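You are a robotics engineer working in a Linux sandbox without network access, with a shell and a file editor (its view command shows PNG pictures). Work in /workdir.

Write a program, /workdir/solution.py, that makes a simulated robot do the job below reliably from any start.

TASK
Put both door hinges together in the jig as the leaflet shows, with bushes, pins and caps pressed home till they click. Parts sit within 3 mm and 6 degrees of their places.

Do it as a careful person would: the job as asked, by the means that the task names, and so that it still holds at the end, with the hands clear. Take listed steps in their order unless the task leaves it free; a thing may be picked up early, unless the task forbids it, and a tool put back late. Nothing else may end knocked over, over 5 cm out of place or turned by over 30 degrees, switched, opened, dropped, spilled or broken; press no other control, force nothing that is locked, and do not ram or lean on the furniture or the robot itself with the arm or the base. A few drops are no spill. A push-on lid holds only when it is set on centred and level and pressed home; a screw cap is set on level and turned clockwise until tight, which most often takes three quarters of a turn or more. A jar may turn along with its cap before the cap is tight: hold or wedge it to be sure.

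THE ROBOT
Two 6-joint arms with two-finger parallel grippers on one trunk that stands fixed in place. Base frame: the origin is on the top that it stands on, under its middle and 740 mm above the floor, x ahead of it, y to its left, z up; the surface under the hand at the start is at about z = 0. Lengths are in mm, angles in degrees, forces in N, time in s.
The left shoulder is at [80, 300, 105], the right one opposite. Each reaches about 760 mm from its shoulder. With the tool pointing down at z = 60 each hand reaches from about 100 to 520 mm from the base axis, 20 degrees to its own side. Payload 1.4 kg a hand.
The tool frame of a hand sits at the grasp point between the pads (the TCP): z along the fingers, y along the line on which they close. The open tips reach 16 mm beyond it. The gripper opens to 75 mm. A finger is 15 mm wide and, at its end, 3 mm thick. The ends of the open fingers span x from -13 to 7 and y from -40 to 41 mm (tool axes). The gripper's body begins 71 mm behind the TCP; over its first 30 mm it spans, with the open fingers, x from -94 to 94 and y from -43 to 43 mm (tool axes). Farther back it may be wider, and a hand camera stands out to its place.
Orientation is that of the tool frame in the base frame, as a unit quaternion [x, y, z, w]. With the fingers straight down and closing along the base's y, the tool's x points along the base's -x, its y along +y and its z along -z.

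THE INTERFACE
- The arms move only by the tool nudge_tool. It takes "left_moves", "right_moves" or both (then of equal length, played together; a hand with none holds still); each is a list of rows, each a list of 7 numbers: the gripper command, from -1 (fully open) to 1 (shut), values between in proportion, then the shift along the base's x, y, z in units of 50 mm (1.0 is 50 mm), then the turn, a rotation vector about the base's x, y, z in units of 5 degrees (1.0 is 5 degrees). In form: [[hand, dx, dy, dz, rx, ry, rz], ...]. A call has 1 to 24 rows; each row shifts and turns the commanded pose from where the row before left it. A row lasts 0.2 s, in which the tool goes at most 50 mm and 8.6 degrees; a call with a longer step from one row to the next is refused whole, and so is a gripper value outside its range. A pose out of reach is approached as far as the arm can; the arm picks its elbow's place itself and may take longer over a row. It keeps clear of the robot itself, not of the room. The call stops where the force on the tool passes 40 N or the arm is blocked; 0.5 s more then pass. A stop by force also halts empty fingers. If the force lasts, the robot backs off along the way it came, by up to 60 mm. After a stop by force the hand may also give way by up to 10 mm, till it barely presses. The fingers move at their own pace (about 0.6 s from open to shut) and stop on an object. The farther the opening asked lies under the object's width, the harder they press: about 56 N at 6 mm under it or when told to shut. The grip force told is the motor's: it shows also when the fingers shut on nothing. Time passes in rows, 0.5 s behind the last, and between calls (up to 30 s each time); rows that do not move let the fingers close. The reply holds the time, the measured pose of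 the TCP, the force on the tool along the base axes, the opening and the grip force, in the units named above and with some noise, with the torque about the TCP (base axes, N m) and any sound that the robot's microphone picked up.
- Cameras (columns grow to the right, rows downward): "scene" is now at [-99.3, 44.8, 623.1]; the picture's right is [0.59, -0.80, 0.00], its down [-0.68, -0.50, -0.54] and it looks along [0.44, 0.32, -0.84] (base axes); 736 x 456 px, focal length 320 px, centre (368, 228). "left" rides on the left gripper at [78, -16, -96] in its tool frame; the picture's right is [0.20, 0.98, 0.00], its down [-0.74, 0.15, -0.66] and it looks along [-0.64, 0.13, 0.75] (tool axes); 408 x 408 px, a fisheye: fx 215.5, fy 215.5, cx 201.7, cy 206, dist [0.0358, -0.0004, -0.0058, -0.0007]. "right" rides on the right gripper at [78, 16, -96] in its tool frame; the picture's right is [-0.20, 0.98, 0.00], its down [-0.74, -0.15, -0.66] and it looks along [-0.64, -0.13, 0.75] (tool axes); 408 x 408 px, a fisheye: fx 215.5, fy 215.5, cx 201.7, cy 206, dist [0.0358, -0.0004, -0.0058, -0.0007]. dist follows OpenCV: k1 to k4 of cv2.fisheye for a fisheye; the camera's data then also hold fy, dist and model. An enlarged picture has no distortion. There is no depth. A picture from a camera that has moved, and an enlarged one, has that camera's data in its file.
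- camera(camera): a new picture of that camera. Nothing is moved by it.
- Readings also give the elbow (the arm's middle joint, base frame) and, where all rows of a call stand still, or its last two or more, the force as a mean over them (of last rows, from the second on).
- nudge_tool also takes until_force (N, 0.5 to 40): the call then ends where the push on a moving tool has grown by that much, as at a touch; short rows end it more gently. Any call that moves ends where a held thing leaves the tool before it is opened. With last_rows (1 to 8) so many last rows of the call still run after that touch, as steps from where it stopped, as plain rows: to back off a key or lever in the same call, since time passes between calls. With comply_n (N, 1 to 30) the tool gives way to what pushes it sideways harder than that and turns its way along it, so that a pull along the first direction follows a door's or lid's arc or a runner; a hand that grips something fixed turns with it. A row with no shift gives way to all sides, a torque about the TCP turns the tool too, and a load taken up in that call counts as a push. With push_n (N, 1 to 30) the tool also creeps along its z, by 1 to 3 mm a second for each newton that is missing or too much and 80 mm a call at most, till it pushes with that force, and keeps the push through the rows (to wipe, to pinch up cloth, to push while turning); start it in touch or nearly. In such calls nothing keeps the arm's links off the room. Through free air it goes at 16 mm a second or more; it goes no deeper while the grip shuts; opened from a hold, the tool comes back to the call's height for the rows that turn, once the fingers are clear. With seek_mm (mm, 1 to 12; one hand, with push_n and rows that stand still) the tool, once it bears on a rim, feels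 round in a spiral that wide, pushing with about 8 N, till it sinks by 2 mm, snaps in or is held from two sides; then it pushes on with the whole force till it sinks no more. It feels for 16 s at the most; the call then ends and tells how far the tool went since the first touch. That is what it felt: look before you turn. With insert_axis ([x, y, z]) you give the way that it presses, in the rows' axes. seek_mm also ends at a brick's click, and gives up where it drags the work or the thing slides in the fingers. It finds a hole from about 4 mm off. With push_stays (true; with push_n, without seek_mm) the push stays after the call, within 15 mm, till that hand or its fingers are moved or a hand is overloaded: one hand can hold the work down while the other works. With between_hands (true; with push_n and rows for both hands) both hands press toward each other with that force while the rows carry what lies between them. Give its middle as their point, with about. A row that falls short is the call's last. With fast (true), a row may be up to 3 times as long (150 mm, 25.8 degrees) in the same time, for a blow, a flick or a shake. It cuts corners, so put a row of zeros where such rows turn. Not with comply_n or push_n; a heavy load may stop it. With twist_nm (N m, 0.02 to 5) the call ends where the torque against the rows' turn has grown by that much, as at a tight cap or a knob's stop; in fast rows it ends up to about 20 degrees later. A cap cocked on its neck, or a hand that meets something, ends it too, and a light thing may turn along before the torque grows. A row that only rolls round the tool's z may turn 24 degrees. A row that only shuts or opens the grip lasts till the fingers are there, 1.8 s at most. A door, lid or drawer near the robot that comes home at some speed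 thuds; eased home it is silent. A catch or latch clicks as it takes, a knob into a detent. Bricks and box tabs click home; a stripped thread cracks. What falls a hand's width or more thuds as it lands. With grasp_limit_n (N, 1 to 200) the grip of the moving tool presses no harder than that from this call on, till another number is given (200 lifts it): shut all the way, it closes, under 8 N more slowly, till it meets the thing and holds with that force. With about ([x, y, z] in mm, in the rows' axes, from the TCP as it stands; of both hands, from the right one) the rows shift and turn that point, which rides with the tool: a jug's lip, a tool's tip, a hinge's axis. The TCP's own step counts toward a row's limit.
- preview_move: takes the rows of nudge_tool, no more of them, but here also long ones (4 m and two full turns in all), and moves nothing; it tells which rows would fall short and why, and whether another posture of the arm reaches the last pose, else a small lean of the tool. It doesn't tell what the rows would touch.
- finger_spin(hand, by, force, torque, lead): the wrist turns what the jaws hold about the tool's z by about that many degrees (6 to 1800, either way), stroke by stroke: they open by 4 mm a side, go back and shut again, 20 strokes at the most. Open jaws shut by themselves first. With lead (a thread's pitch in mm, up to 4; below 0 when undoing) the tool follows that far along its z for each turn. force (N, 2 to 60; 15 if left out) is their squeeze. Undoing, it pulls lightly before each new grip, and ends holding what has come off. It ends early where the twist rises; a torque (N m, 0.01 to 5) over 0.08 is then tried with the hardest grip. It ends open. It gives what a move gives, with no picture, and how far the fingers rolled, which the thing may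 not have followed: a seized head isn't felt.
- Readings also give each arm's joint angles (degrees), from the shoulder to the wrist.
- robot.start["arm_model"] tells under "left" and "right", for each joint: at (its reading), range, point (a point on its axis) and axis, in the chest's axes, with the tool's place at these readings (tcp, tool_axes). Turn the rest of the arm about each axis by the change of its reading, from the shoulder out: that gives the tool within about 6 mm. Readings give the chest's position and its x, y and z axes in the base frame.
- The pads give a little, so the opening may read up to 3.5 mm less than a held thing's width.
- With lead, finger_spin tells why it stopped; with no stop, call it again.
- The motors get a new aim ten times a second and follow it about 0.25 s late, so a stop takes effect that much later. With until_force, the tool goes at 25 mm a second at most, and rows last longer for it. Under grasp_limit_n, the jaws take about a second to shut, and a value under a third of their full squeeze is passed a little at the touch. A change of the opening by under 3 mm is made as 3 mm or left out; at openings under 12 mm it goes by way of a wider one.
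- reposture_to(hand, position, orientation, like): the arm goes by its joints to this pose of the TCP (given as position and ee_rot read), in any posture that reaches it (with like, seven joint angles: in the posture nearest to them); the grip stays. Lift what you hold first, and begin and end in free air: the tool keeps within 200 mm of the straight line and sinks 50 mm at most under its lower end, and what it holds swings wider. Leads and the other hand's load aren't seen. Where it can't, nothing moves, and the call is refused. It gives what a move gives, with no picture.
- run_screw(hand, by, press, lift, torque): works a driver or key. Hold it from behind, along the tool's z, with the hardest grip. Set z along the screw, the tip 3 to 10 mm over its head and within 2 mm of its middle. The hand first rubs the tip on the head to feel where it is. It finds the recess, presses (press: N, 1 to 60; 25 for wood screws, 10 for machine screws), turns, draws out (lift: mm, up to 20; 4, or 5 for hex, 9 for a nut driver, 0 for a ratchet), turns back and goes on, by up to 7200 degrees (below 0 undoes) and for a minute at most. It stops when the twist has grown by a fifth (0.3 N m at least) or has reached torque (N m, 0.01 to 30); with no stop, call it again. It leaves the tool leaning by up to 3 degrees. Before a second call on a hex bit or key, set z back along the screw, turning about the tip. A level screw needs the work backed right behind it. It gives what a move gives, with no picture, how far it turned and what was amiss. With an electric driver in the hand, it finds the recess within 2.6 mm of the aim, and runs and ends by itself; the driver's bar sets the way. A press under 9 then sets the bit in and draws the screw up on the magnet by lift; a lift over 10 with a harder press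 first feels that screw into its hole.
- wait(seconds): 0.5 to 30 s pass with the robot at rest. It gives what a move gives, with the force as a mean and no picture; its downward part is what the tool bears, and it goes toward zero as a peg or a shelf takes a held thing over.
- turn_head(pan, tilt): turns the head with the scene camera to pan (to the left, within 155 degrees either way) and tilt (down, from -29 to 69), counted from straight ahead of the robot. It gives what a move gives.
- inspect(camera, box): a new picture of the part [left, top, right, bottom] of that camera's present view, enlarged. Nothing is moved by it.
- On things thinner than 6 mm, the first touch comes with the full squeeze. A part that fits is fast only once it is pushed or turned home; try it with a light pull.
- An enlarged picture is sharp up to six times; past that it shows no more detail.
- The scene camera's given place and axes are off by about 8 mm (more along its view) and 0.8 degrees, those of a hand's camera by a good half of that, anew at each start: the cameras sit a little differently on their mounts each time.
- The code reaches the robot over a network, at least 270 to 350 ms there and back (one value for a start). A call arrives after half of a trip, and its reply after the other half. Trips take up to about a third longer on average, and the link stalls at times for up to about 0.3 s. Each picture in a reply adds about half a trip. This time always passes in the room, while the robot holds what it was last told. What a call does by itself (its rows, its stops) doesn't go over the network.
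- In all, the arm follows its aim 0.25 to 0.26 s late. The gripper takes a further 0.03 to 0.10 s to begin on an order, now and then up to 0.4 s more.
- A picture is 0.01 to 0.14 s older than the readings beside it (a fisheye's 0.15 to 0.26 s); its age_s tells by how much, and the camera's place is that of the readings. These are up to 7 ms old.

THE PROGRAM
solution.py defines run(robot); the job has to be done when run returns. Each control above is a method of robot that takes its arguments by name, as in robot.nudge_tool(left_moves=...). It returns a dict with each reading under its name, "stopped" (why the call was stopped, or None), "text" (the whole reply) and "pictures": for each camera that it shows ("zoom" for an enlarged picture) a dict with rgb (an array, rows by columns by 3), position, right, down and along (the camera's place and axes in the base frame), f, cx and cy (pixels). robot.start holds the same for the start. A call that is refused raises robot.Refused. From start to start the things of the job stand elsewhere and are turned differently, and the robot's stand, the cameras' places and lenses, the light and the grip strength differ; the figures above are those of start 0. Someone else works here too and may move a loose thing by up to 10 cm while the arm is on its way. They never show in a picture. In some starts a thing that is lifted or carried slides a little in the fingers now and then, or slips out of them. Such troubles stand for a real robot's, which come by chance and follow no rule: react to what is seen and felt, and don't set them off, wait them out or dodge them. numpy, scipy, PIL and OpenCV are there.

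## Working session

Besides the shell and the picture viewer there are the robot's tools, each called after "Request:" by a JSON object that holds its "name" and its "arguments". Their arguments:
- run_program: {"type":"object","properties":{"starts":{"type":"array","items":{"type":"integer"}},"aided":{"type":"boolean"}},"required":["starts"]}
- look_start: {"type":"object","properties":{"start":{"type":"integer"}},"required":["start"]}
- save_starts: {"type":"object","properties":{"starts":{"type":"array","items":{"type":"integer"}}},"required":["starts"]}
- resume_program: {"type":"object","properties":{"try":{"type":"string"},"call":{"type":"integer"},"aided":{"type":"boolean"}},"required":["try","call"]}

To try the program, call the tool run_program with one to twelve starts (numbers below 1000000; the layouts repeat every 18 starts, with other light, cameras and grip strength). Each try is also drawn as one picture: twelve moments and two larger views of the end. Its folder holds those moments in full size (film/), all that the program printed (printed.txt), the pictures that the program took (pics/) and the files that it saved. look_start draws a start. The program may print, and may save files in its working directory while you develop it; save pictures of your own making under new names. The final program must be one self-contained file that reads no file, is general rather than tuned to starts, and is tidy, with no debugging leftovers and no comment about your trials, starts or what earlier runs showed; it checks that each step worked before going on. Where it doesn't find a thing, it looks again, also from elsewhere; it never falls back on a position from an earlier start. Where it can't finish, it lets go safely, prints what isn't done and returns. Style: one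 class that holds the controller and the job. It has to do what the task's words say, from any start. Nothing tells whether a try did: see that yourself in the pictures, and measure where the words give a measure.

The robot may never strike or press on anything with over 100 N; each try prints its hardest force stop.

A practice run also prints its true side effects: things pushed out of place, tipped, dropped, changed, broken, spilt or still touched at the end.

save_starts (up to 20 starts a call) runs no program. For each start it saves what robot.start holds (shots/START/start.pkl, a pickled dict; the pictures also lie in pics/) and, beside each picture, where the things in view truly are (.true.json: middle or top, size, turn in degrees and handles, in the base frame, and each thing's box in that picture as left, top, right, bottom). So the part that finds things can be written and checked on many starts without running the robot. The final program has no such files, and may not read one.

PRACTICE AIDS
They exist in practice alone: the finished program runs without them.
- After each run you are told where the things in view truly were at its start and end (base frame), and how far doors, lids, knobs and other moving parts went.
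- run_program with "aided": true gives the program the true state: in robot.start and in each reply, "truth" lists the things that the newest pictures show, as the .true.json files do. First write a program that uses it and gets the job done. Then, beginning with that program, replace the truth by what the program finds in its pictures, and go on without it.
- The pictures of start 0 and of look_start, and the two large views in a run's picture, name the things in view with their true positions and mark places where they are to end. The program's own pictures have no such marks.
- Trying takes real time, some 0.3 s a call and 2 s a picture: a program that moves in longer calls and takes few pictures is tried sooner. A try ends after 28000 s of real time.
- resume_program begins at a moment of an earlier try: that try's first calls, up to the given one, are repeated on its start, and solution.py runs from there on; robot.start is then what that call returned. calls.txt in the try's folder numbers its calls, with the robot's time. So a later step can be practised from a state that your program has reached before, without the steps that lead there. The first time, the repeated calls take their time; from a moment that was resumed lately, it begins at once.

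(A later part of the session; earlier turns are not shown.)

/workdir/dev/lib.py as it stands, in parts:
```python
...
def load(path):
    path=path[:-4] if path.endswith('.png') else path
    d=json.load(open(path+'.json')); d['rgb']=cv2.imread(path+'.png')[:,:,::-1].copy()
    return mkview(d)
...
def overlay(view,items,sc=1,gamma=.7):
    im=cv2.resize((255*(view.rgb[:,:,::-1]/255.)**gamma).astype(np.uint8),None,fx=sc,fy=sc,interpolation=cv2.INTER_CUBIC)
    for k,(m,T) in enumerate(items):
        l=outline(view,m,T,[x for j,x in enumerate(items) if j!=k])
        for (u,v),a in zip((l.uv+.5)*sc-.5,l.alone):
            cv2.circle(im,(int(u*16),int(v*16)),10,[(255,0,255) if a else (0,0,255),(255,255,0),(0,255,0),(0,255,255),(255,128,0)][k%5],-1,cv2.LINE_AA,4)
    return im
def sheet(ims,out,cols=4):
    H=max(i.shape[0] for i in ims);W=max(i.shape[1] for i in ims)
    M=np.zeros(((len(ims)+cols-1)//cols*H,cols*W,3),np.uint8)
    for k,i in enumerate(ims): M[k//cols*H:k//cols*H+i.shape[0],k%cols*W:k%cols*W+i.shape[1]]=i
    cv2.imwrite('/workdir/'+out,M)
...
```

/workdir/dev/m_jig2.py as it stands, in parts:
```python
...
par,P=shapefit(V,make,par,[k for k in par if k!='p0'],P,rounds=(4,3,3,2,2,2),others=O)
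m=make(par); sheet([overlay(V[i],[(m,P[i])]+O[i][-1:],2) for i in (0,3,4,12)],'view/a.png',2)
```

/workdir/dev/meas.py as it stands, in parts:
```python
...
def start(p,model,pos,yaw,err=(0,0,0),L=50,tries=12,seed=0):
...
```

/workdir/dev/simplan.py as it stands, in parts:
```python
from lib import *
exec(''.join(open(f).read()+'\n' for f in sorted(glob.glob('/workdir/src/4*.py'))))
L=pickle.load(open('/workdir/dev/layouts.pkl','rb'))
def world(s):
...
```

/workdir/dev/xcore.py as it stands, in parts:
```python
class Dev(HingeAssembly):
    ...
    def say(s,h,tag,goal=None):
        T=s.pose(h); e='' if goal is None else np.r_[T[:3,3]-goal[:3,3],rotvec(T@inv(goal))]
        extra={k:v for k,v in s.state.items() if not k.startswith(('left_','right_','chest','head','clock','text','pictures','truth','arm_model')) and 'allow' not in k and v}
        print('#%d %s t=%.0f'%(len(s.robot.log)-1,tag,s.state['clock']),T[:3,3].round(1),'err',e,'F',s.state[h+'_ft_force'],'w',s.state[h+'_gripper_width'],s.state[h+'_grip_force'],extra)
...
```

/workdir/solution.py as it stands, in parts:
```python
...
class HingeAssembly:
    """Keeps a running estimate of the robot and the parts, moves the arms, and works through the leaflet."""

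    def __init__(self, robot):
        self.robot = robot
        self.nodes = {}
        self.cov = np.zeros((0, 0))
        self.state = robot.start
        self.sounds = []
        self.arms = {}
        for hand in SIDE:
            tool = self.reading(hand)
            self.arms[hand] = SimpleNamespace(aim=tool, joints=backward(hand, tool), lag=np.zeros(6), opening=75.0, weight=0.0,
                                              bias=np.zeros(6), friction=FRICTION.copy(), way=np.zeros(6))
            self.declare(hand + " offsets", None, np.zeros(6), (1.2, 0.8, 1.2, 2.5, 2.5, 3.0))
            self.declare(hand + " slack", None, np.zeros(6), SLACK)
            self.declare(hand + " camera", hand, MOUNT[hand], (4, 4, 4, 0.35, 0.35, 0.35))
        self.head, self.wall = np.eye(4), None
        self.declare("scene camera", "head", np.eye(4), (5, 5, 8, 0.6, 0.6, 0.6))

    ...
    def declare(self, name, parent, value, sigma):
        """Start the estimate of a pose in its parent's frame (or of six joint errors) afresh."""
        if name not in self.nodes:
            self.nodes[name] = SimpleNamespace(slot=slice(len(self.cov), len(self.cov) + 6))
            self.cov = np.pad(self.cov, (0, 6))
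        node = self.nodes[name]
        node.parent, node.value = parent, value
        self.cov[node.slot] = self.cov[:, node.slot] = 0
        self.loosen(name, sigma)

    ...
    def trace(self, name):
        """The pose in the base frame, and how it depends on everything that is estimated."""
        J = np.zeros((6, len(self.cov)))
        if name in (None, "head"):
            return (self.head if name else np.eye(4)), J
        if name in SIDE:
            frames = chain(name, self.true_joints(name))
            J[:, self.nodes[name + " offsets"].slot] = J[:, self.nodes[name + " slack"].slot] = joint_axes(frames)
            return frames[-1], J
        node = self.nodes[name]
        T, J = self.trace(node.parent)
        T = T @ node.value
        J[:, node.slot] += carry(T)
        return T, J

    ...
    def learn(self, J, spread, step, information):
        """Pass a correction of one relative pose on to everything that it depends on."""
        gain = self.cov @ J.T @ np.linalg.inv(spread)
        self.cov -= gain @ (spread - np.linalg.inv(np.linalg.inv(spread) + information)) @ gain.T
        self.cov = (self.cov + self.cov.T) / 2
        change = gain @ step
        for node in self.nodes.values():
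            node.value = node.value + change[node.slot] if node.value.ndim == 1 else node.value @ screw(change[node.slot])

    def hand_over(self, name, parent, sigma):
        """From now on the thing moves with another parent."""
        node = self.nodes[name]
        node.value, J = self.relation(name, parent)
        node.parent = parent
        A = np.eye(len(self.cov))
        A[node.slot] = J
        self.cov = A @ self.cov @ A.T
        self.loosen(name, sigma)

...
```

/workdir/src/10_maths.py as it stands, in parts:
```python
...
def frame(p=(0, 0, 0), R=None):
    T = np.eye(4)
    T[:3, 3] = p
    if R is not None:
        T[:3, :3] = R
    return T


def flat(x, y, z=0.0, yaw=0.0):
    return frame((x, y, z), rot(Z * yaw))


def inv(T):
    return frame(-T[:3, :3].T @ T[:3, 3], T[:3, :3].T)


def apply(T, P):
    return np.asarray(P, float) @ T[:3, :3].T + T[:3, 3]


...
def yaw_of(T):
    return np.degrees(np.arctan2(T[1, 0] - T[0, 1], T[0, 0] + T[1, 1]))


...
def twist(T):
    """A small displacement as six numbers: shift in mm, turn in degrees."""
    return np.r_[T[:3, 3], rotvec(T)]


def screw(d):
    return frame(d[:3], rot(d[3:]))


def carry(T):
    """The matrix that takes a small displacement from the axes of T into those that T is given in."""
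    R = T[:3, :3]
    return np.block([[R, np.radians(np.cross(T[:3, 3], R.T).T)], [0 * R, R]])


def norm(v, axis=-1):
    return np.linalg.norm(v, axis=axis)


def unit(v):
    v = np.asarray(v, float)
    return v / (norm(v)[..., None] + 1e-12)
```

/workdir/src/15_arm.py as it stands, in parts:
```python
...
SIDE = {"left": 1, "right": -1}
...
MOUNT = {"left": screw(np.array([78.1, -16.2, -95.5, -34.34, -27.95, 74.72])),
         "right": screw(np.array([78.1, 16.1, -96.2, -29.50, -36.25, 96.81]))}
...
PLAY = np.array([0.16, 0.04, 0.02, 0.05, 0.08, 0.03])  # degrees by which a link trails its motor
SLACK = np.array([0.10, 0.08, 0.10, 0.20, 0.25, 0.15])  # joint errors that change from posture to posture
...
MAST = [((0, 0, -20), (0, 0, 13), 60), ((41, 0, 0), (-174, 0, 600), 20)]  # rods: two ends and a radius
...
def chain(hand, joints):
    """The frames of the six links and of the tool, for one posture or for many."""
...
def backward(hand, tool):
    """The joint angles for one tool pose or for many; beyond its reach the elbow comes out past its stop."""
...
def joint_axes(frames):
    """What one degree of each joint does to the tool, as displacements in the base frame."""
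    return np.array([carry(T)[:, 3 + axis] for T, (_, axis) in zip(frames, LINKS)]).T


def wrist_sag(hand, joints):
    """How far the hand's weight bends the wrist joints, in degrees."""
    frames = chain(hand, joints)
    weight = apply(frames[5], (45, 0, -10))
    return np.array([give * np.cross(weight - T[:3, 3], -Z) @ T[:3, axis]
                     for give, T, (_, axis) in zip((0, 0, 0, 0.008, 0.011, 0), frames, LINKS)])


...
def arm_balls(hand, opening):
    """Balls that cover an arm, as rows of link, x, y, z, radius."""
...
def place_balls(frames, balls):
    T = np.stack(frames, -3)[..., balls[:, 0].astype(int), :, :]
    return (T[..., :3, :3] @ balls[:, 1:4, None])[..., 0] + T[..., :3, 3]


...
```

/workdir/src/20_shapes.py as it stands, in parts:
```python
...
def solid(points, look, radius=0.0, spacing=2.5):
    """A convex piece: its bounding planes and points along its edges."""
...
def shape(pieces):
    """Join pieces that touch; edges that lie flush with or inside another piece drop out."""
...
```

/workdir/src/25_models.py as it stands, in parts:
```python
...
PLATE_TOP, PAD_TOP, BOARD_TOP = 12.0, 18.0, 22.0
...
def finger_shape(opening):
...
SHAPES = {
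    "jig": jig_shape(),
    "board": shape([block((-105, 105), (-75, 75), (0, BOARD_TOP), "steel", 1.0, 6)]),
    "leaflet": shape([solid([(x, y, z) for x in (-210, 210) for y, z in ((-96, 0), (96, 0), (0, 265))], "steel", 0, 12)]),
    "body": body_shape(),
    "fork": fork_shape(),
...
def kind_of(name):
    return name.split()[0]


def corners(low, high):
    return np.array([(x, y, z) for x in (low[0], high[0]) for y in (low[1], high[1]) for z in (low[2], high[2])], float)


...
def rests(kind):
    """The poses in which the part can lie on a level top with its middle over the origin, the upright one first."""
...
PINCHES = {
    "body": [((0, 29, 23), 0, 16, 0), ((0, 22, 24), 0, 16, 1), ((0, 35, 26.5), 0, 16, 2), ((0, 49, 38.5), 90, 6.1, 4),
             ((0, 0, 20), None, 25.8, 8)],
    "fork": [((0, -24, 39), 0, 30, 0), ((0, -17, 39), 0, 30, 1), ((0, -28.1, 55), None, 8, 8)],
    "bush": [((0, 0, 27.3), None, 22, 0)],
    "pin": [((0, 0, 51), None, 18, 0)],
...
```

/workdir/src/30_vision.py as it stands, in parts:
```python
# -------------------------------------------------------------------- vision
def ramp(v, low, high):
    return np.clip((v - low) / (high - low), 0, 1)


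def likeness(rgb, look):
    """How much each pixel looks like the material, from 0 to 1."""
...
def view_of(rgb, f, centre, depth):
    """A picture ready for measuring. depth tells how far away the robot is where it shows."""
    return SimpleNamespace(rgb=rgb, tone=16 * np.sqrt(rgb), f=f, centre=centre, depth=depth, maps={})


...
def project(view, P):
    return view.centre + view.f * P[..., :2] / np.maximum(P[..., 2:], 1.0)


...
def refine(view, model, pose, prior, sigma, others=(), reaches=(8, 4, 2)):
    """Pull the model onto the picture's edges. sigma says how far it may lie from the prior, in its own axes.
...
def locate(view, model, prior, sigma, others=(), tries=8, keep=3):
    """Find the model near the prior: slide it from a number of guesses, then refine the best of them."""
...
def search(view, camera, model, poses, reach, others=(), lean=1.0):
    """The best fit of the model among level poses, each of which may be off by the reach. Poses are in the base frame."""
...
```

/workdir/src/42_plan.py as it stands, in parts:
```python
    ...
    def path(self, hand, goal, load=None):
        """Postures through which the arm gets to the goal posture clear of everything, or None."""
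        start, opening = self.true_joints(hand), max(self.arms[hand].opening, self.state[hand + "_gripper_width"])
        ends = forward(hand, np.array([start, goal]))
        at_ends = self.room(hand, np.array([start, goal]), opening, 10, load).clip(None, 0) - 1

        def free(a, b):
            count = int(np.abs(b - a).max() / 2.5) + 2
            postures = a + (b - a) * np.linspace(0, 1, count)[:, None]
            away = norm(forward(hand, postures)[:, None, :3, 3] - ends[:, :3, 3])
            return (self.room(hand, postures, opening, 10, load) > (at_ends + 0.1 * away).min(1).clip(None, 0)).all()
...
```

```bash
cd /workdir; cat > src/40_core.py <<'EOF'
class Trouble(Exception):
    """A step of the job can't be done."""


class HingeAssembly:
    """Keeps a running estimate of the robot and the parts, moves the arms, and works through the leaflet."""

    def __init__(self, robot):
        self.robot = robot
        self.state = robot.start
        self.nodes = {}
        self.cov = np.zeros((0, 0))
        self.head = self.read_pose(robot.start["pictures"]["scene"])
        self.declare("scene camera", "head", np.eye(4), (5, 5, 8, 0.6, 0.6, 0.6))
        self.arms = {}
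        for hand in SIDE:
            tool = self.reading(hand)
            joints = backward(hand, tool)
            self.arms[hand] = SimpleNamespace(aim=tool, joints=joints, lag=np.zeros(6), bias=np.zeros(6), opening=75.0, load=None,
                                              rest=joints, parked=True, known=False, barred=[])
            self.declare(hand + " offsets", None, np.zeros(6), (1.2, 0.8, 1.2, 2.5, 2.5, 3.0))
            self.declare(hand + " slack", None, np.zeros(6), SLACK)
            self.declare(hand + " camera", hand, MOUNT[hand], (4, 4, 4, 0.35, 0.35, 0.35))
        self.wall = None
        self.bench = np.zeros(GRID.shape[:2], np.float32)
        self.clicks = 0
        self.done = []

    # ---------------------------------------------------------- the estimate
    def declare(self, name, parent, value, sigma):
        """Start the estimate of a pose in its parent's frame (or of six joint errors) afresh."""
        if name not in self.nodes:
            self.nodes[name] = SimpleNamespace(slot=slice(len(self.cov), len(self.cov) + 6))
            self.cov = np.pad(self.cov, (0, 6))
        node = self.nodes[name]
        node.parent, node.value, node.lost = parent, value, False
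        self.cov[node.slot] = self.cov[:, node.slot] = 0
        self.loosen(name, sigma)

    def loosen(self, name, sigma, about=None):
        """Add doubt along a pose's own axes, or along those of a frame given in its parent's."""
        node = self.nodes[name]
        A = np.eye(6) if about is None else carry(inv(node.value) @ about)
        self.cov[node.slot, node.slot] += A @ (np.diag(np.square(sigma)) if np.ndim(sigma) == 1 else sigma) @ A.T

    def joint_errors(self, hand, joints):
        return self.nodes[hand + " offsets"].value + self.nodes[hand + " slack"].value + wrist_sag(hand, joints)

    def true_joints(self, hand):
        arm = self.arms[hand]
        return arm.joints + self.joint_errors(hand, arm.joints) - arm.lag

    def trace(self, name):
        """The pose in the base frame, and how it depends on everything that is estimated."""
        J = np.zeros((6, len(self.cov)))
        if name in (None, "head"):
            return (self.head if name else np.eye(4)), J
        if name in SIDE:
            frames = chain(name, self.true_joints(name))
            J[:, self.nodes[name + " offsets"].slot] = J[:, self.nodes[name + " slack"].slot] = joint_axes(frames)
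            return frames[-1], J
        node = self.nodes[name]
        T, J = self.trace(node.parent)
        T = T @ node.value
        J[:, node.slot] += carry(T)
        return T, J

    def pose(self, name, within=None):
        return inv(self.trace(within)[0]) @ self.trace(name)[0]

    def relation(self, name, within):
        (T, J), (W, K) = self.trace(name), self.trace(within)
        return inv(W) @ T, carry(inv(T)) @ (J - K)

    def learn(self, J, spread, step, information):
        """Pass a correction of one relative pose on to everything that it depends on."""
        gain = self.cov @ J.T @ np.linalg.inv(spread)
        self.cov -= gain @ (spread - np.linalg.inv(np.linalg.inv(spread) + information)) @ gain.T
        self.cov = (self.cov + self.cov.T) / 2
        change = gain @ step
        for node in self.nodes.values():
            node.value = node.value + change[node.slot] if node.value.ndim == 1 else node.value @ screw(change[node.slot])

    def assume(self, name, within, pose, sigma, point=(0, 0, 0)):
        """Learn that the thing has this pose within another, to sigma along the other's axes at a point of the thing."""
        now, J = self.relation(name, within)
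        spread = J @ self.cov @ J.T + 1e-4 * np.eye(6)
        A = carry(inv(frame(apply(now, point))) @ now)
        information = A.T @ np.diag(1 / np.square(sigma, dtype=float)) @ A
        self.learn(J, spread, np.linalg.solve(np.linalg.inv(spread) + information, information @ twist(inv(now) @ pose)), information)

    def hand_over(self, name, parent):
        """From now on the thing moves with another parent."""
        node = self.nodes[name]
        node.value, J = self.relation(name, parent)
        node.parent = parent
        A = np.eye(len(self.cov))
        A[node.slot] = J
        self.cov = A @ self.cov @ A.T

    def is_lost(self, name):
        return name in self.nodes and (self.nodes[name].lost or self.is_lost(self.nodes[name].parent))

    def things(self):
        return [name for name in self.nodes if kind_of(name) in SHAPES and not self.is_lost(name)]

    def model(self, name):
        if name in SIDE:
            return finger_shape(round(2 * self.state[name + "_gripper_width"]) / 2)
        return SHAPES[kind_of(name)]

    def middle(self, name):
        return apply(self.pose(name), self.model(name).middle)

    def bounds(self, name, margin=0.0):
        model = self.model(name)
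        low, high = ((-25, model.low[1] + 12, -20), (10, model.high[1] - 12, 16)) if name in SIDE else (model.low, model.high)
        return apply(self.pose(name), corners(np.subtract(low, margin), np.add(high, margin)))

    def trail(self, *what):
        pass
EOF
cat > src/41_look.py <<'EOF'
    # --------------------------------------------------------------- looking
    @staticmethod
    def read_pose(picture):
        u, _, v = np.linalg.svd(np.array([picture["right"], picture["down"], picture["along"]], float).T)
        return frame(picture["position"], u @ v)

    def picture(self, camera, points=None):
        """A picture of that camera, enlarged as far as it still takes in the points."""
        lens = self.robot.start["pictures"][camera]
        middle = np.array(lens["rgb"].shape[1::-1]) / 2
        half = middle * (0.8 if camera in SIDE else 1)
        if points is not None:
            P = apply(inv(self.pose(camera + " camera")), points)
            angle = np.arctan2(norm(P[:, :2]), P[:, 2]).clip(0, 1.2)
            radius = angle * (1 + lens["dist"][0] * angle ** 2) if camera in SIDE else np.tan(angle)
            uv = np.clip((lens["cx"], lens["cy"]) + lens["f"] * radius[:, None] * unit(P[:, :2]), middle - half, middle + half)
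            small = middle * max((np.ptp(uv, axis=0) / middle).max() / 2, 0.18)
            middle, half = np.clip((uv.min(0) + uv.max(0)) / 2, middle - half + small, middle + half - small), small
        picture = self.robot.inspect(camera=camera, box=[int(v) for v in np.r_[middle - half, middle + half]])["pictures"]["zoom"]
        if camera not in SIDE:
            self.head = self.read_pose(picture)
        rgb = cv2.GaussianBlur(np.asarray(picture["rgb"], np.float32), (0, 0), 0.8)
        view = view_of(rgb, float(picture["f"]), np.array([picture["cx"], picture["cy"]]) - 0.5, np.full(rgb.shape[:2], FAR, np.float32))
        view.source, view.camera = camera, camera + " camera"
        self.shade(view)
        return view

    def shade(self, view):
        """Mark where the robot itself shows in the picture."""
        balls = [np.c_[np.linspace(*MAST[1][:2], 60), np.full(60, MAST[1][2] - 3)]]
        for hand, arm in self.arms.items():
            own = arm_balls(hand, arm.opening)
            own = own[own[:, 0] < (2 if hand == view.source else 7)]
            balls.append(np.c_[place_balls(chain(hand, self.true_joints(hand)), own), own[:, 4]])
        balls = np.vstack(balls)
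        P = apply(inv(self.pose(view.camera)), balls[:, :3])
        for k in np.argsort(-P[:, 2]):
            if P[k, 2] > max(2 * balls[k, 3], 0.4 * norm(P[k])):
                rays = unit(P[k]) + balls[k, 3] / norm(P[k]) * GLOBE
                cv2.fillConvexPoly(view.depth, cv2.convexHull(project(view, 1000 * rays).astype(np.int32)), float(P[k, 2]))

    def screens(self, view, name):
        """The things that may hide this one in the picture, with their poses in the camera's frame."""
        names = self.things() + [view.source] * (view.source in SIDE)
        return [(self.model(n), self.pose(n, view.camera)) for n in names if n != name]

    def observe(self, view, name, least=0.5):
        """Find the thing in the picture near where it is expected, and learn from it. Tells whether it was found."""
        prior, J = self.relation(name, view.camera)
        model = self.model(name)
        ray = inv(prior)[:3, 3] - model.middle
        spread = J @ self.cov @ J.T + 0.01 * np.eye(6)
        spread[:3, :3] += np.outer(ray, ray) * (0.002 if name == "jig" else 0.006) ** 2
        vague = np.sqrt(np.diag(spread)[:3].max()) * view.f / norm(ray)
        fit = locate(view, model, prior, spread, self.screens(view, name), int(np.clip(vague / 2, 1, 10)), 1 + 2 * (vague > 8))
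        step = twist(inv(prior) @ fit.pose)
        surprise = step @ np.linalg.solve(spread, step)
        self.trail("observe", view, name, prior, fit, surprise)
        if fit.found < least or fit.count < 15 or surprise > 60:
            return False
        self.learn(J, spread, step, fit.information)
        return True

    def look(self, camera, names, margin=6.0):
        """Take a picture of the first thing and observe all. Tells whether the first was found."""
        view = self.picture(camera, self.bounds(names[0], margin))
        return [self.observe(view, name) for name in names][0]

    # ------------------------------------------------------------- searching
    def from_above(self, view, image, height):
        """The image as a map of the bench at that height."""
        P = apply(inv(self.pose(view.camera)), GRID + height * Z)
        uv = np.where(P[..., 2:] > 30, project(view, P), -9).astype(np.float32)
        return cv2.remap(np.float32(image), uv[..., 0], uv[..., 1], cv2.INTER_LINEAR)

    def spots(self, view, name, near):
        """Places where something of the thing's colour and size lies that nothing known accounts for, the likeliest first."""
        kind, model = kind_of(name), self.model(name)
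        known, ground = np.uint8(view.depth < FAR), np.zeros(view.depth.shape, np.uint8)
        for other, at in self.screens(view, name):
            for piece in other.solids:
                P = apply(at, piece.points)
                if P[:, 2].min() > 5:
                    canvas = ground if kind in LOOKS and other in (SHAPES["jig"], SHAPES["board"]) else known
                    cv2.fillConvexPoly(canvas, cv2.convexHull(project(view, P).astype(np.int32)), 1)
        known, bench = cv2.dilate(known, np.ones((3, 3))), likeness(view.rgb, "bench")
        own = likeness(view.rgb, LOOKS[kind]) if kind in LOOKS else 1 - bench
        layers = np.dstack([own * (1 - known), np.maximum(bench, ground) * (1 - known), 1 - known])
        own, around, shown = np.moveaxis(self.from_above(view, layers, model.middle[2]), -1, 0)
        narrow, wide = (lambda image, share=share: cv2.GaussianBlur(image, (0, 0), share * model.size / CELL) for share in (0.18, 0.5))
        score = (narrow(own) - wide(own)) * ramp(wide(around) / (wide(shown) + 1e-6), 0.25, 0.55)
        peaks = (score > 0.06) & (score == cv2.dilate(score, np.ones((7, 7))))
        places = GRID[peaks] + model.middle[2] * Z
        doubt = 1 if near is None else 1 + (norm(places[:, :2] - near[:2]) / 250) ** 2
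        return places[np.argsort(-score[peaks] / doubt)]

    def top_at(self, spot):
        """How high the surface is on which a thing would lie there."""
        tops = [top for name, top in (("jig", PLATE_TOP), ("board", BOARD_TOP)) if name in self.things()
                and (np.abs(apply(inv(self.pose(name)), spot)[:2]) < self.model(name).high[:2]).all()]
        return max(tops, default=0.0)

    def recognise(self, view, name, poses, reach, least):
        """Search the picture for the thing near these poses, and take note of it where it is found."""
        model, camera = self.model(name), self.pose(view.camera)
        fit = search(view, camera, model, poses, reach, self.screens(view, name))
        self.trail("observe", view, name, fit.pose, fit, -1)
        if fit.found < least or fit.count < 40:
            return False
        self.declare(name, view.camera, fit.pose, fit.spread)
        self.hand_over(name, None)
        at = self.pose(name)
        rest = max(poses, key=lambda pose: pose[2, :3] @ at[2, :3])
        level = flat(0, 0, 0, yaw_of(at @ inv(rest))) @ rest
        level[:2, 3] += (apply(at, model.middle) - apply(level, model.middle))[:2]
        self.assume(name, None, level, (FAR, FAR, 0.2, 0.1, 0.1, FAR), model.middle)
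        return True

    def seek(self, view, name, near, tried):
        """Take a closer look at the places in the picture where the thing may be. Tells whether it was found."""
        kind, model = kind_of(name), self.model(name)
        if kind == "leaflet":
            return self.seek_leaflet(view)
        fresh = [spot for spot in self.spots(view, name, near) if all(norm(spot - other) > 25 for other in tried.setdefault(kind, []))]
        for spot in fresh[:4]:
            tried[kind].append(spot)
            close = self.picture(view.source, spot + corners(*np.outer((-0.62, 0.62), (1, 1, 0.3)) * (model.size + 20)))
            floor = self.top_at(spot) if kind in PINCHES else 0.0
            poses = [flat(*spot[:2], floor, yaw) @ rests(kind)[0] for yaw in range(0, 180 if kind == "board" else 360, 10)]
            if self.recognise(close, name, poses, 0.3 * model.size, 0.55) and (kind != "board" or self.take_stock(close)):
                return True
        return False

    def seek_leaflet(self, view):
        """The leaflet stands behind the jig, with its back to the wall."""
        if "jig" not in self.things():
            return False
        jig = self.pose("jig")
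        poses = [jig @ flat(x, 345, 0, yaw) for x in (-100, 0, 100) for yaw in (-12, -6, 0, 6, 12)]
        if not self.recognise(view, "leaflet", poses, 70, 0.45):
            return False
        self.wall = np.r_[-jig[:3, 1], (self.bounds("leaflet") @ jig[:3, 1]).max()]
        return True

    def take_stock(self, view):
        """See which way round the board lies, and which of its places hold the parts that should be on it."""
        parts = [f"{kind} {i}" for kind in BOARD for i in (0, 1)]
        parts = [name for name in parts if name not in self.nodes or self.nodes[name].parent == "board"]
        board, stocks = self.pose("board", view.camera), []
        for turn in (0, 180):
            stock = {}
            for kind in {kind_of(name) for name in parts}:
                for y in (-40, 40):
                    prior = board @ flat(0, 0, 0, turn) @ frame((BOARD[kind][0], y, BOARD[kind][1]))
                    fit = refine(view, SHAPES[kind], prior, prior, (2.5, 2.5, 1.5, 1, 1, 1), [(SHAPES["board"], board)], (6, 3, 2))
                    stock[kind, y] = fit.found if fit.count > 10 else 0.3
            stocks.append(stock)
        tells = [sum(max(found - 0.35, 0) for (kind, _), found in stock.items() if kind in LOOKS) for stock in stocks]
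        self.trail("stock", tells, stocks)
        if max(tells) < 0.15:
            self.nodes["board"].lost = True
            return False
        turn = flat(0, 0, 0, 180 * np.argmax(tells))
        node, stock = self.nodes["board"], stocks[np.argmax(tells)]
        A = np.eye(len(self.cov))
        A[node.slot, node.slot] = carry(turn)
        node.value, self.cov = node.value @ turn, A @ self.cov @ A.T
        for kind, (x, z) in BOARD.items():
            names = [name for name in parts if kind_of(name) == kind]
            for name, y in zip(names, sorted((-40, 40), key=lambda y: -stock.get((kind, y), 0))):
                self.declare(name, "board", frame((x, y, z)), (2, 2, 0.3, 0.5, 0.5, 0.01))
        return True

    def overviews(self, near):
        """Pictures in which to search: the head's, toward the place and then all round, and after them the hands'."""
        pan = self.robot.start["head pan, tilt"][0] if near is None else np.degrees(np.arctan2(near[1], max(near[0], 0) + 150))
        for turn in (0, -45, 45, -100, 100):
            self.take_in(self.robot.turn_head(pan=float(np.clip(pan + turn, -150, 150)), tilt=64.0))
            self.loosen("scene camera", (0.5, 0.5, 0.5, 0.1, 0.1, 0.1))
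            view = self.picture("scene")
            self.bench = np.maximum(self.bench, self.from_above(view, likeness(view.rgb, "bench"), 0))
            yield view

    def find(self, names, near=None):
        """Look for the things from one place after another until all are found."""
        for name in set(names) & set(self.nodes):
            self.nodes[name].lost = True
        for view in self.overviews(near):
            tried = {}
            names = [name for name in names if not self.seek(view, name, near, tried)]
            if not names:
                return
        raise Trouble("can't find the " + " and the ".join(names))
EOF
cat > src/42_move.py <<'EOF'
    # ---------------------------------------------------------------- moving
    def reading(self, hand):
        return frame(self.state[hand + "_position"], Rotation.from_quat(self.state[hand + "_ee_rot"]).as_matrix())

    def take_in(self, reply):
        """Note a reply's readings, and what the joints' motion does to their play and their errors."""
        self.state = reply
        self.clicks += "snap" in str(reply.get("heard")) or "click" in str(reply.get("heard"))
        for hand, arm in self.arms.items():
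            joints = backward(hand, self.reading(hand))
            moved = joints - arm.joints
            arm.joints, arm.lag = joints, np.clip(arm.lag + moved * (np.abs(moved) > 0.1), -PLAY, PLAY)
            slack = self.nodes[hand + " slack"]
            keep = np.exp(-(np.abs(moved).clip(0.1, 1.5) - 0.1) / 4 - np.abs(moved).max() / 40)
            slack.value = slack.value * keep
            self.cov[slack.slot] *= keep[:, None]
            self.cov[:, slack.slot] *= keep
            self.loosen(hand + " slack", SLACK * np.sqrt(1 - keep ** 2))
EOF
git mv 2>/dev/null; mv src/42_plan.py src/43_plan.py
python3 - <<'EOF'
p='/workdir/src/25_models.py'; s=open(p).read()
s+='''LOOKS = {"jig": "yellow", "bush": "brass", "roller": "blue", "cap": "red"}
BOARD = {"cap": (-75, BOARD_TOP), "roller": (-25, BOARD_TOP), "bush": (25, BOARD_TOP), "pin": (75, 5)}  # x and z of its places
'''
open(p,'w').write(s)
p='/workdir/src/30_vision.py'; s=open(p).read()
s=s.replace('''def ramp(''','''FAR, CELL = 1e5, 5.0
GRID = np.stack(np.meshgrid(np.arange(-450, 800, CELL), np.arange(-950, 950, CELL), 0, indexing="ij"), -1)[:, :, 0]
GLOBE = unit(np.random.default_rng(0).normal(size=(80, 3)))


def ramp(''',1)
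open(p,'w').write(s)
EOF
cat > dev/t_find.py <<'EOF'
from lib import *
exec(''.join(open(f).read()+'\n' for f in sorted(glob.glob('/workdir/src/4*.py'))))
L=pickle.load(open('/workdir/dev/layouts.pkl','rb'))
class Fake:
    def __init__(s,k): s.start=pickle.load(open(f'/workdir/shots/{k}/start.pkl','rb')); s.n=0
    def turn_head(s,**k):
        s.n+=1
        if s.n>1: raise Trouble('one view')
        return s.start
    def inspect(s,camera,box):
        p=s.start['pictures'][camera]; k=736/(box[2]-box[0]); M=np.array([[k,0,-box[0]*k+(k-1)/2],[0,k,-box[1]*k+(k-1)/2]])
        return {'pictures':{'zoom':{**p,'rgb':cv2.warpAffine(p['rgb'],M,(736,456),flags=cv2.INTER_CUBIC),'f':p['f']*k,'cx':(p['cx']-box[0])*k,'cy':(p['cy']-box[1])*k}}}
class T(HingeAssembly):
    def trail(s,w,*a):
        if w=='observe': s.out.append('%s %.2f/%d'%(a[1],a[3].found,a[3].count)); s.wide=getattr(s,'wide',None)
    def overviews(s,near):
        for v in super().overviews(near): s.wide=v; yield v
ims=[]
for k in map(int,sys.argv[1:]):
    d=T(Fake(k)); d.out=[]; t=time.time()
    try: d.find(['jig','leaflet','board','fork 0','fork 1','body 0','body 1'])
    except Trouble as e: pass
    print(k,'%.0fs'%(time.time()-t),' | '.join(d.out)); v=d.wide
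    im=overlay(v,[(d.model(n),d.pose(n,v.camera)) for n in d.things()]); im[v.depth<FAR]=im[v.depth<FAR]*.7+(60,0,0); ims.append(im)
sheet(ims,'view/a.png',2)
EOF
cd dev; python3 t_find.py 0 1 3 8 11 12
```

```text
0 7s jig 0.54/960 | jig 0.11/640 | board 0.73/152 | board 0.80/107 | fork 0 0.17/399 | fork 0 0.12/414 | fork 0 0.13/425 | fork 0 0.15/425 | fork 1 0.15/370 | fork 1 0.13/381 | fork 1 0.31/305 | fork 1 0.46/432 | body 0 0.15/266 | body 0 0.40/252 | body 0 0.28/287 | body 0 0.28/332 | body 1 0.13/226 | body 1 0.25/303 | body 1 0.17/269 | body 1 0.15/262
1 7s jig 0.80/1134 | leaflet 0.91/64 | board 0.76/111 | fork 0 0.18/405 | fork 0 0.19/399 | fork 0 0.26/310 | fork 0 0.28/240 | fork 1 0.24/224 | fork 1 0.25/202 | fork 1 0.16/42 | fork 1 0.58/311 | body 0 0.16/295 | body 0 0.19/268 | body 0 0.17/235 | body 0 0.34/186 | body 1 0.30/304 | body 1 0.33/155 | body 1 0.18/151 | body 1 0.22/237
3 6s jig 0.80/1235 | leaflet 0.66/155 | board 0.30/154 | board 0.63/189 | fork 0 0.25/411 | fork 0 0.39/194 | fork 0 0.30/319 | fork 0 0.52/391 | fork 1 0.56/392 | body 0 0.20/194 | body 0 0.49/133 | body 0 0.28/233 | body 0 0.34/302 | body 1 0.17/270 | body 1 0.48/335 | body 1 0.31/287 | body 1 0.19/111
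8 6s jig 0.75/1174 | leaflet 0.91/91 | board 0.57/147 | board 0.50/123 | board 0.50/78 | board 0.59/106 | fork 0 0.20/407 | fork 0 0.70/394 | fork 1 0.46/192 | fork 1 0.17/423 | fork 1 0.66/361 | body 0 0.16/263 | body 0 0.52/138 | body 0 0.46/84 | body 0 0.42/150 | body 1 0.18/317 | body 1 0.41/189 | body 1 0.50/332 | body 1 0.26/315
11 7s jig 0.72/1209 | leaflet 0.54/213 | board 0.83/64 | board 0.36/184 | board 0.54/127 | board 0.78/149 | fork 0 0.20/407 | fork 0 0.12/310 | fork 0 0.50/322 | fork 0 0.21/229 | fork 1 0.44/431 | fork 1 0.50/442 | fork 1 0.24/94 | fork 1 0.14/345 | body 0 0.18/334 | body 0 0.16/182 | body 0 0.46/143 | body 0 0.29/327 | body 1 0.34/333 | body 1 0.32/299 | body 1 0.22/123 | body 1 0.53/310
12 6s jig 0.75/1188 | leaflet 0.70/127 | board 0.74/189 | fork 0 0.24/219 | fork 0 0.59/405 | fork 1 0.25/419 | fork 1 0.45/107 | fork 1 0.15/236 | fork 1 0.22/413 | body 0 0.18/219 | body 0 0.31/331 | body 0 0.37/130 | body 0 0.36/141 | body 1 0.21/172 | body 1 0.20/168 | body 1 0.34/160 | body 1 0.25/298
```

View /workdir/view/a.png

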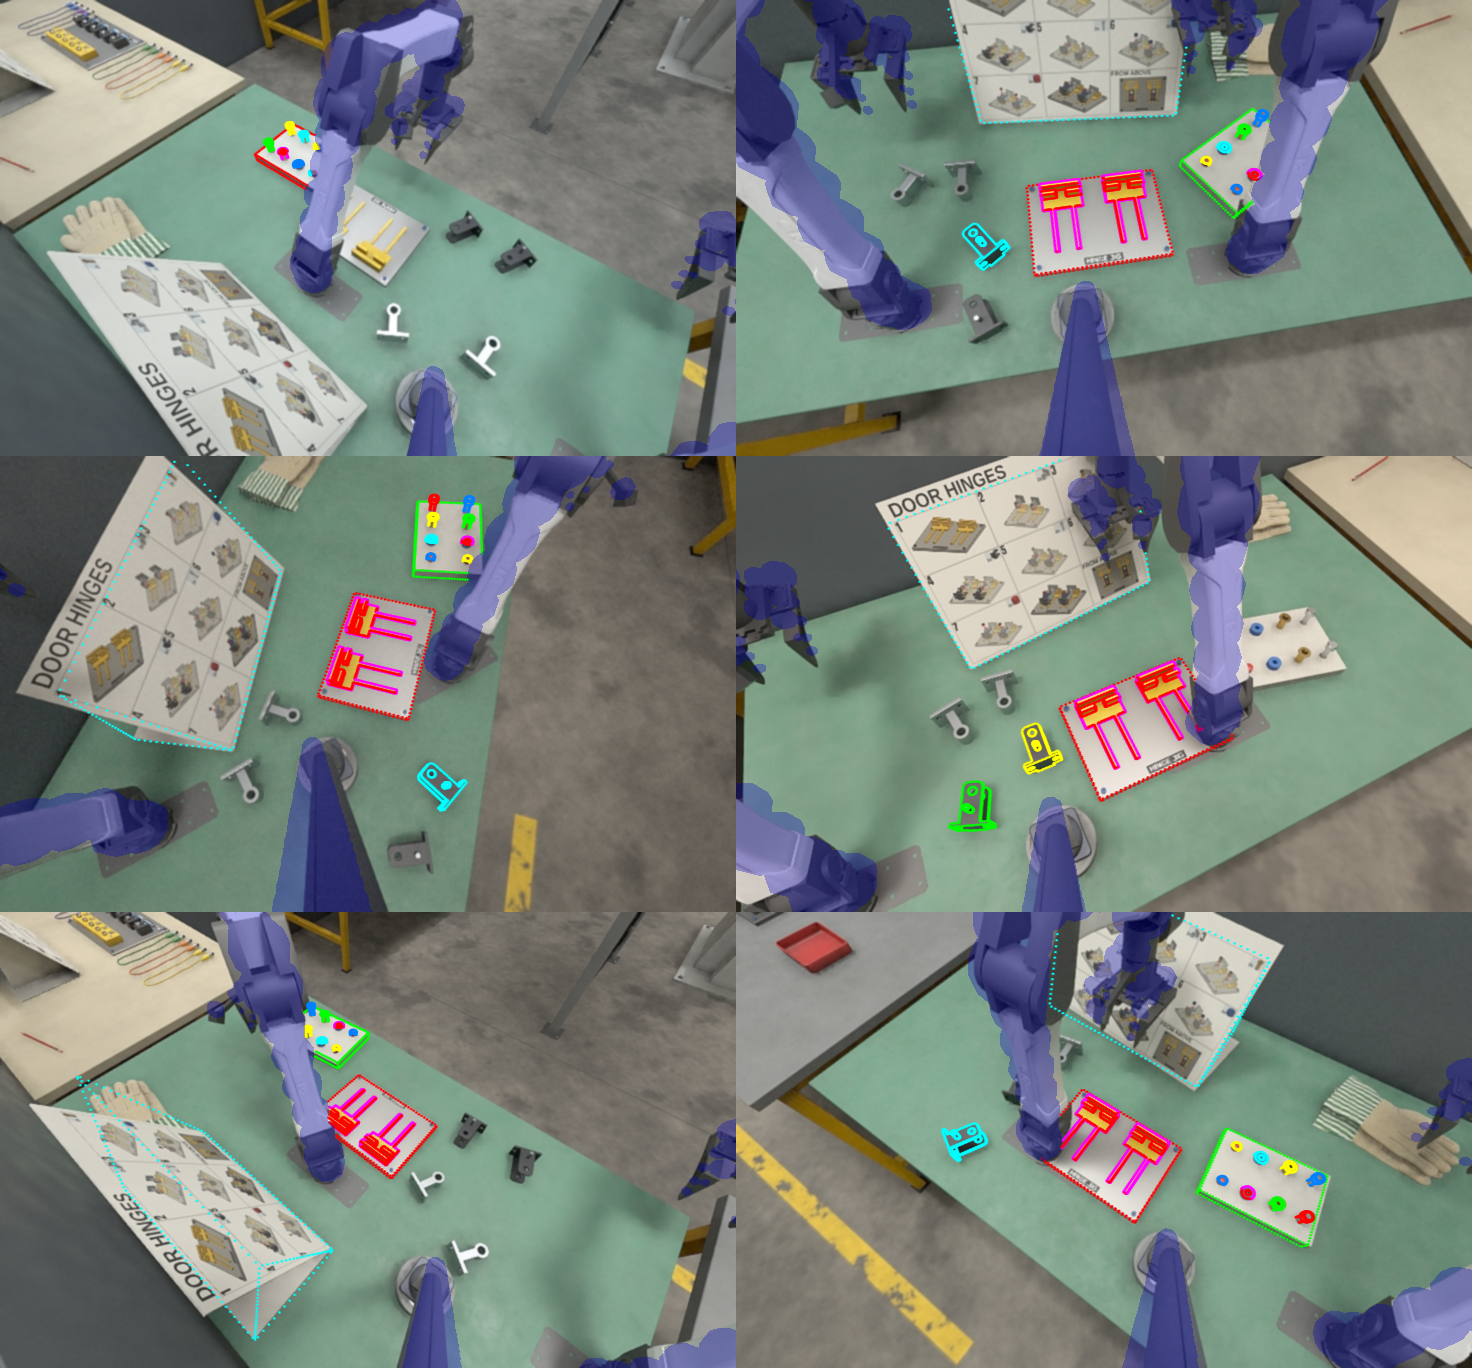

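```bash
cd /workdir/dev; cat > t.py <<'EOF'
from lib import *
L=pickle.load(open('/workdir/dev/layouts.pkl','rb'))
ims=[]
m=shape([solid([(x, y, z) for x in (-210, 210) for y, z in ((-96, 0), (96, 0), (38, 265))], "steel", 0, 12)])
for s in (3,8,11,12,10,17):
    v=load(f'/workdir/shots/{s}/pics/000_scene.png')
    t=[t for t in L[s]['things'] if t['name']=='leaflet'][0]
    im=overlay(v,[(m,inv(v.pose)@flat(*t['centre'][:2],0,t['yaw']))])
    for x1,c in ((-135,(0,255,0)),(-174,(0,255,255))):
      for z in np.linspace(0,1,40):
        P=apply(inv(v.pose),(x1*z,0,600*z))
        if P[2]>20: cv2.circle(im,tuple(int(a) for a in project(v,P)),2,c,-1)
    ims.append(im)
sheet(ims,'view/a.png',2)
EOF
python3 t.py
```

```text
(no output)
```

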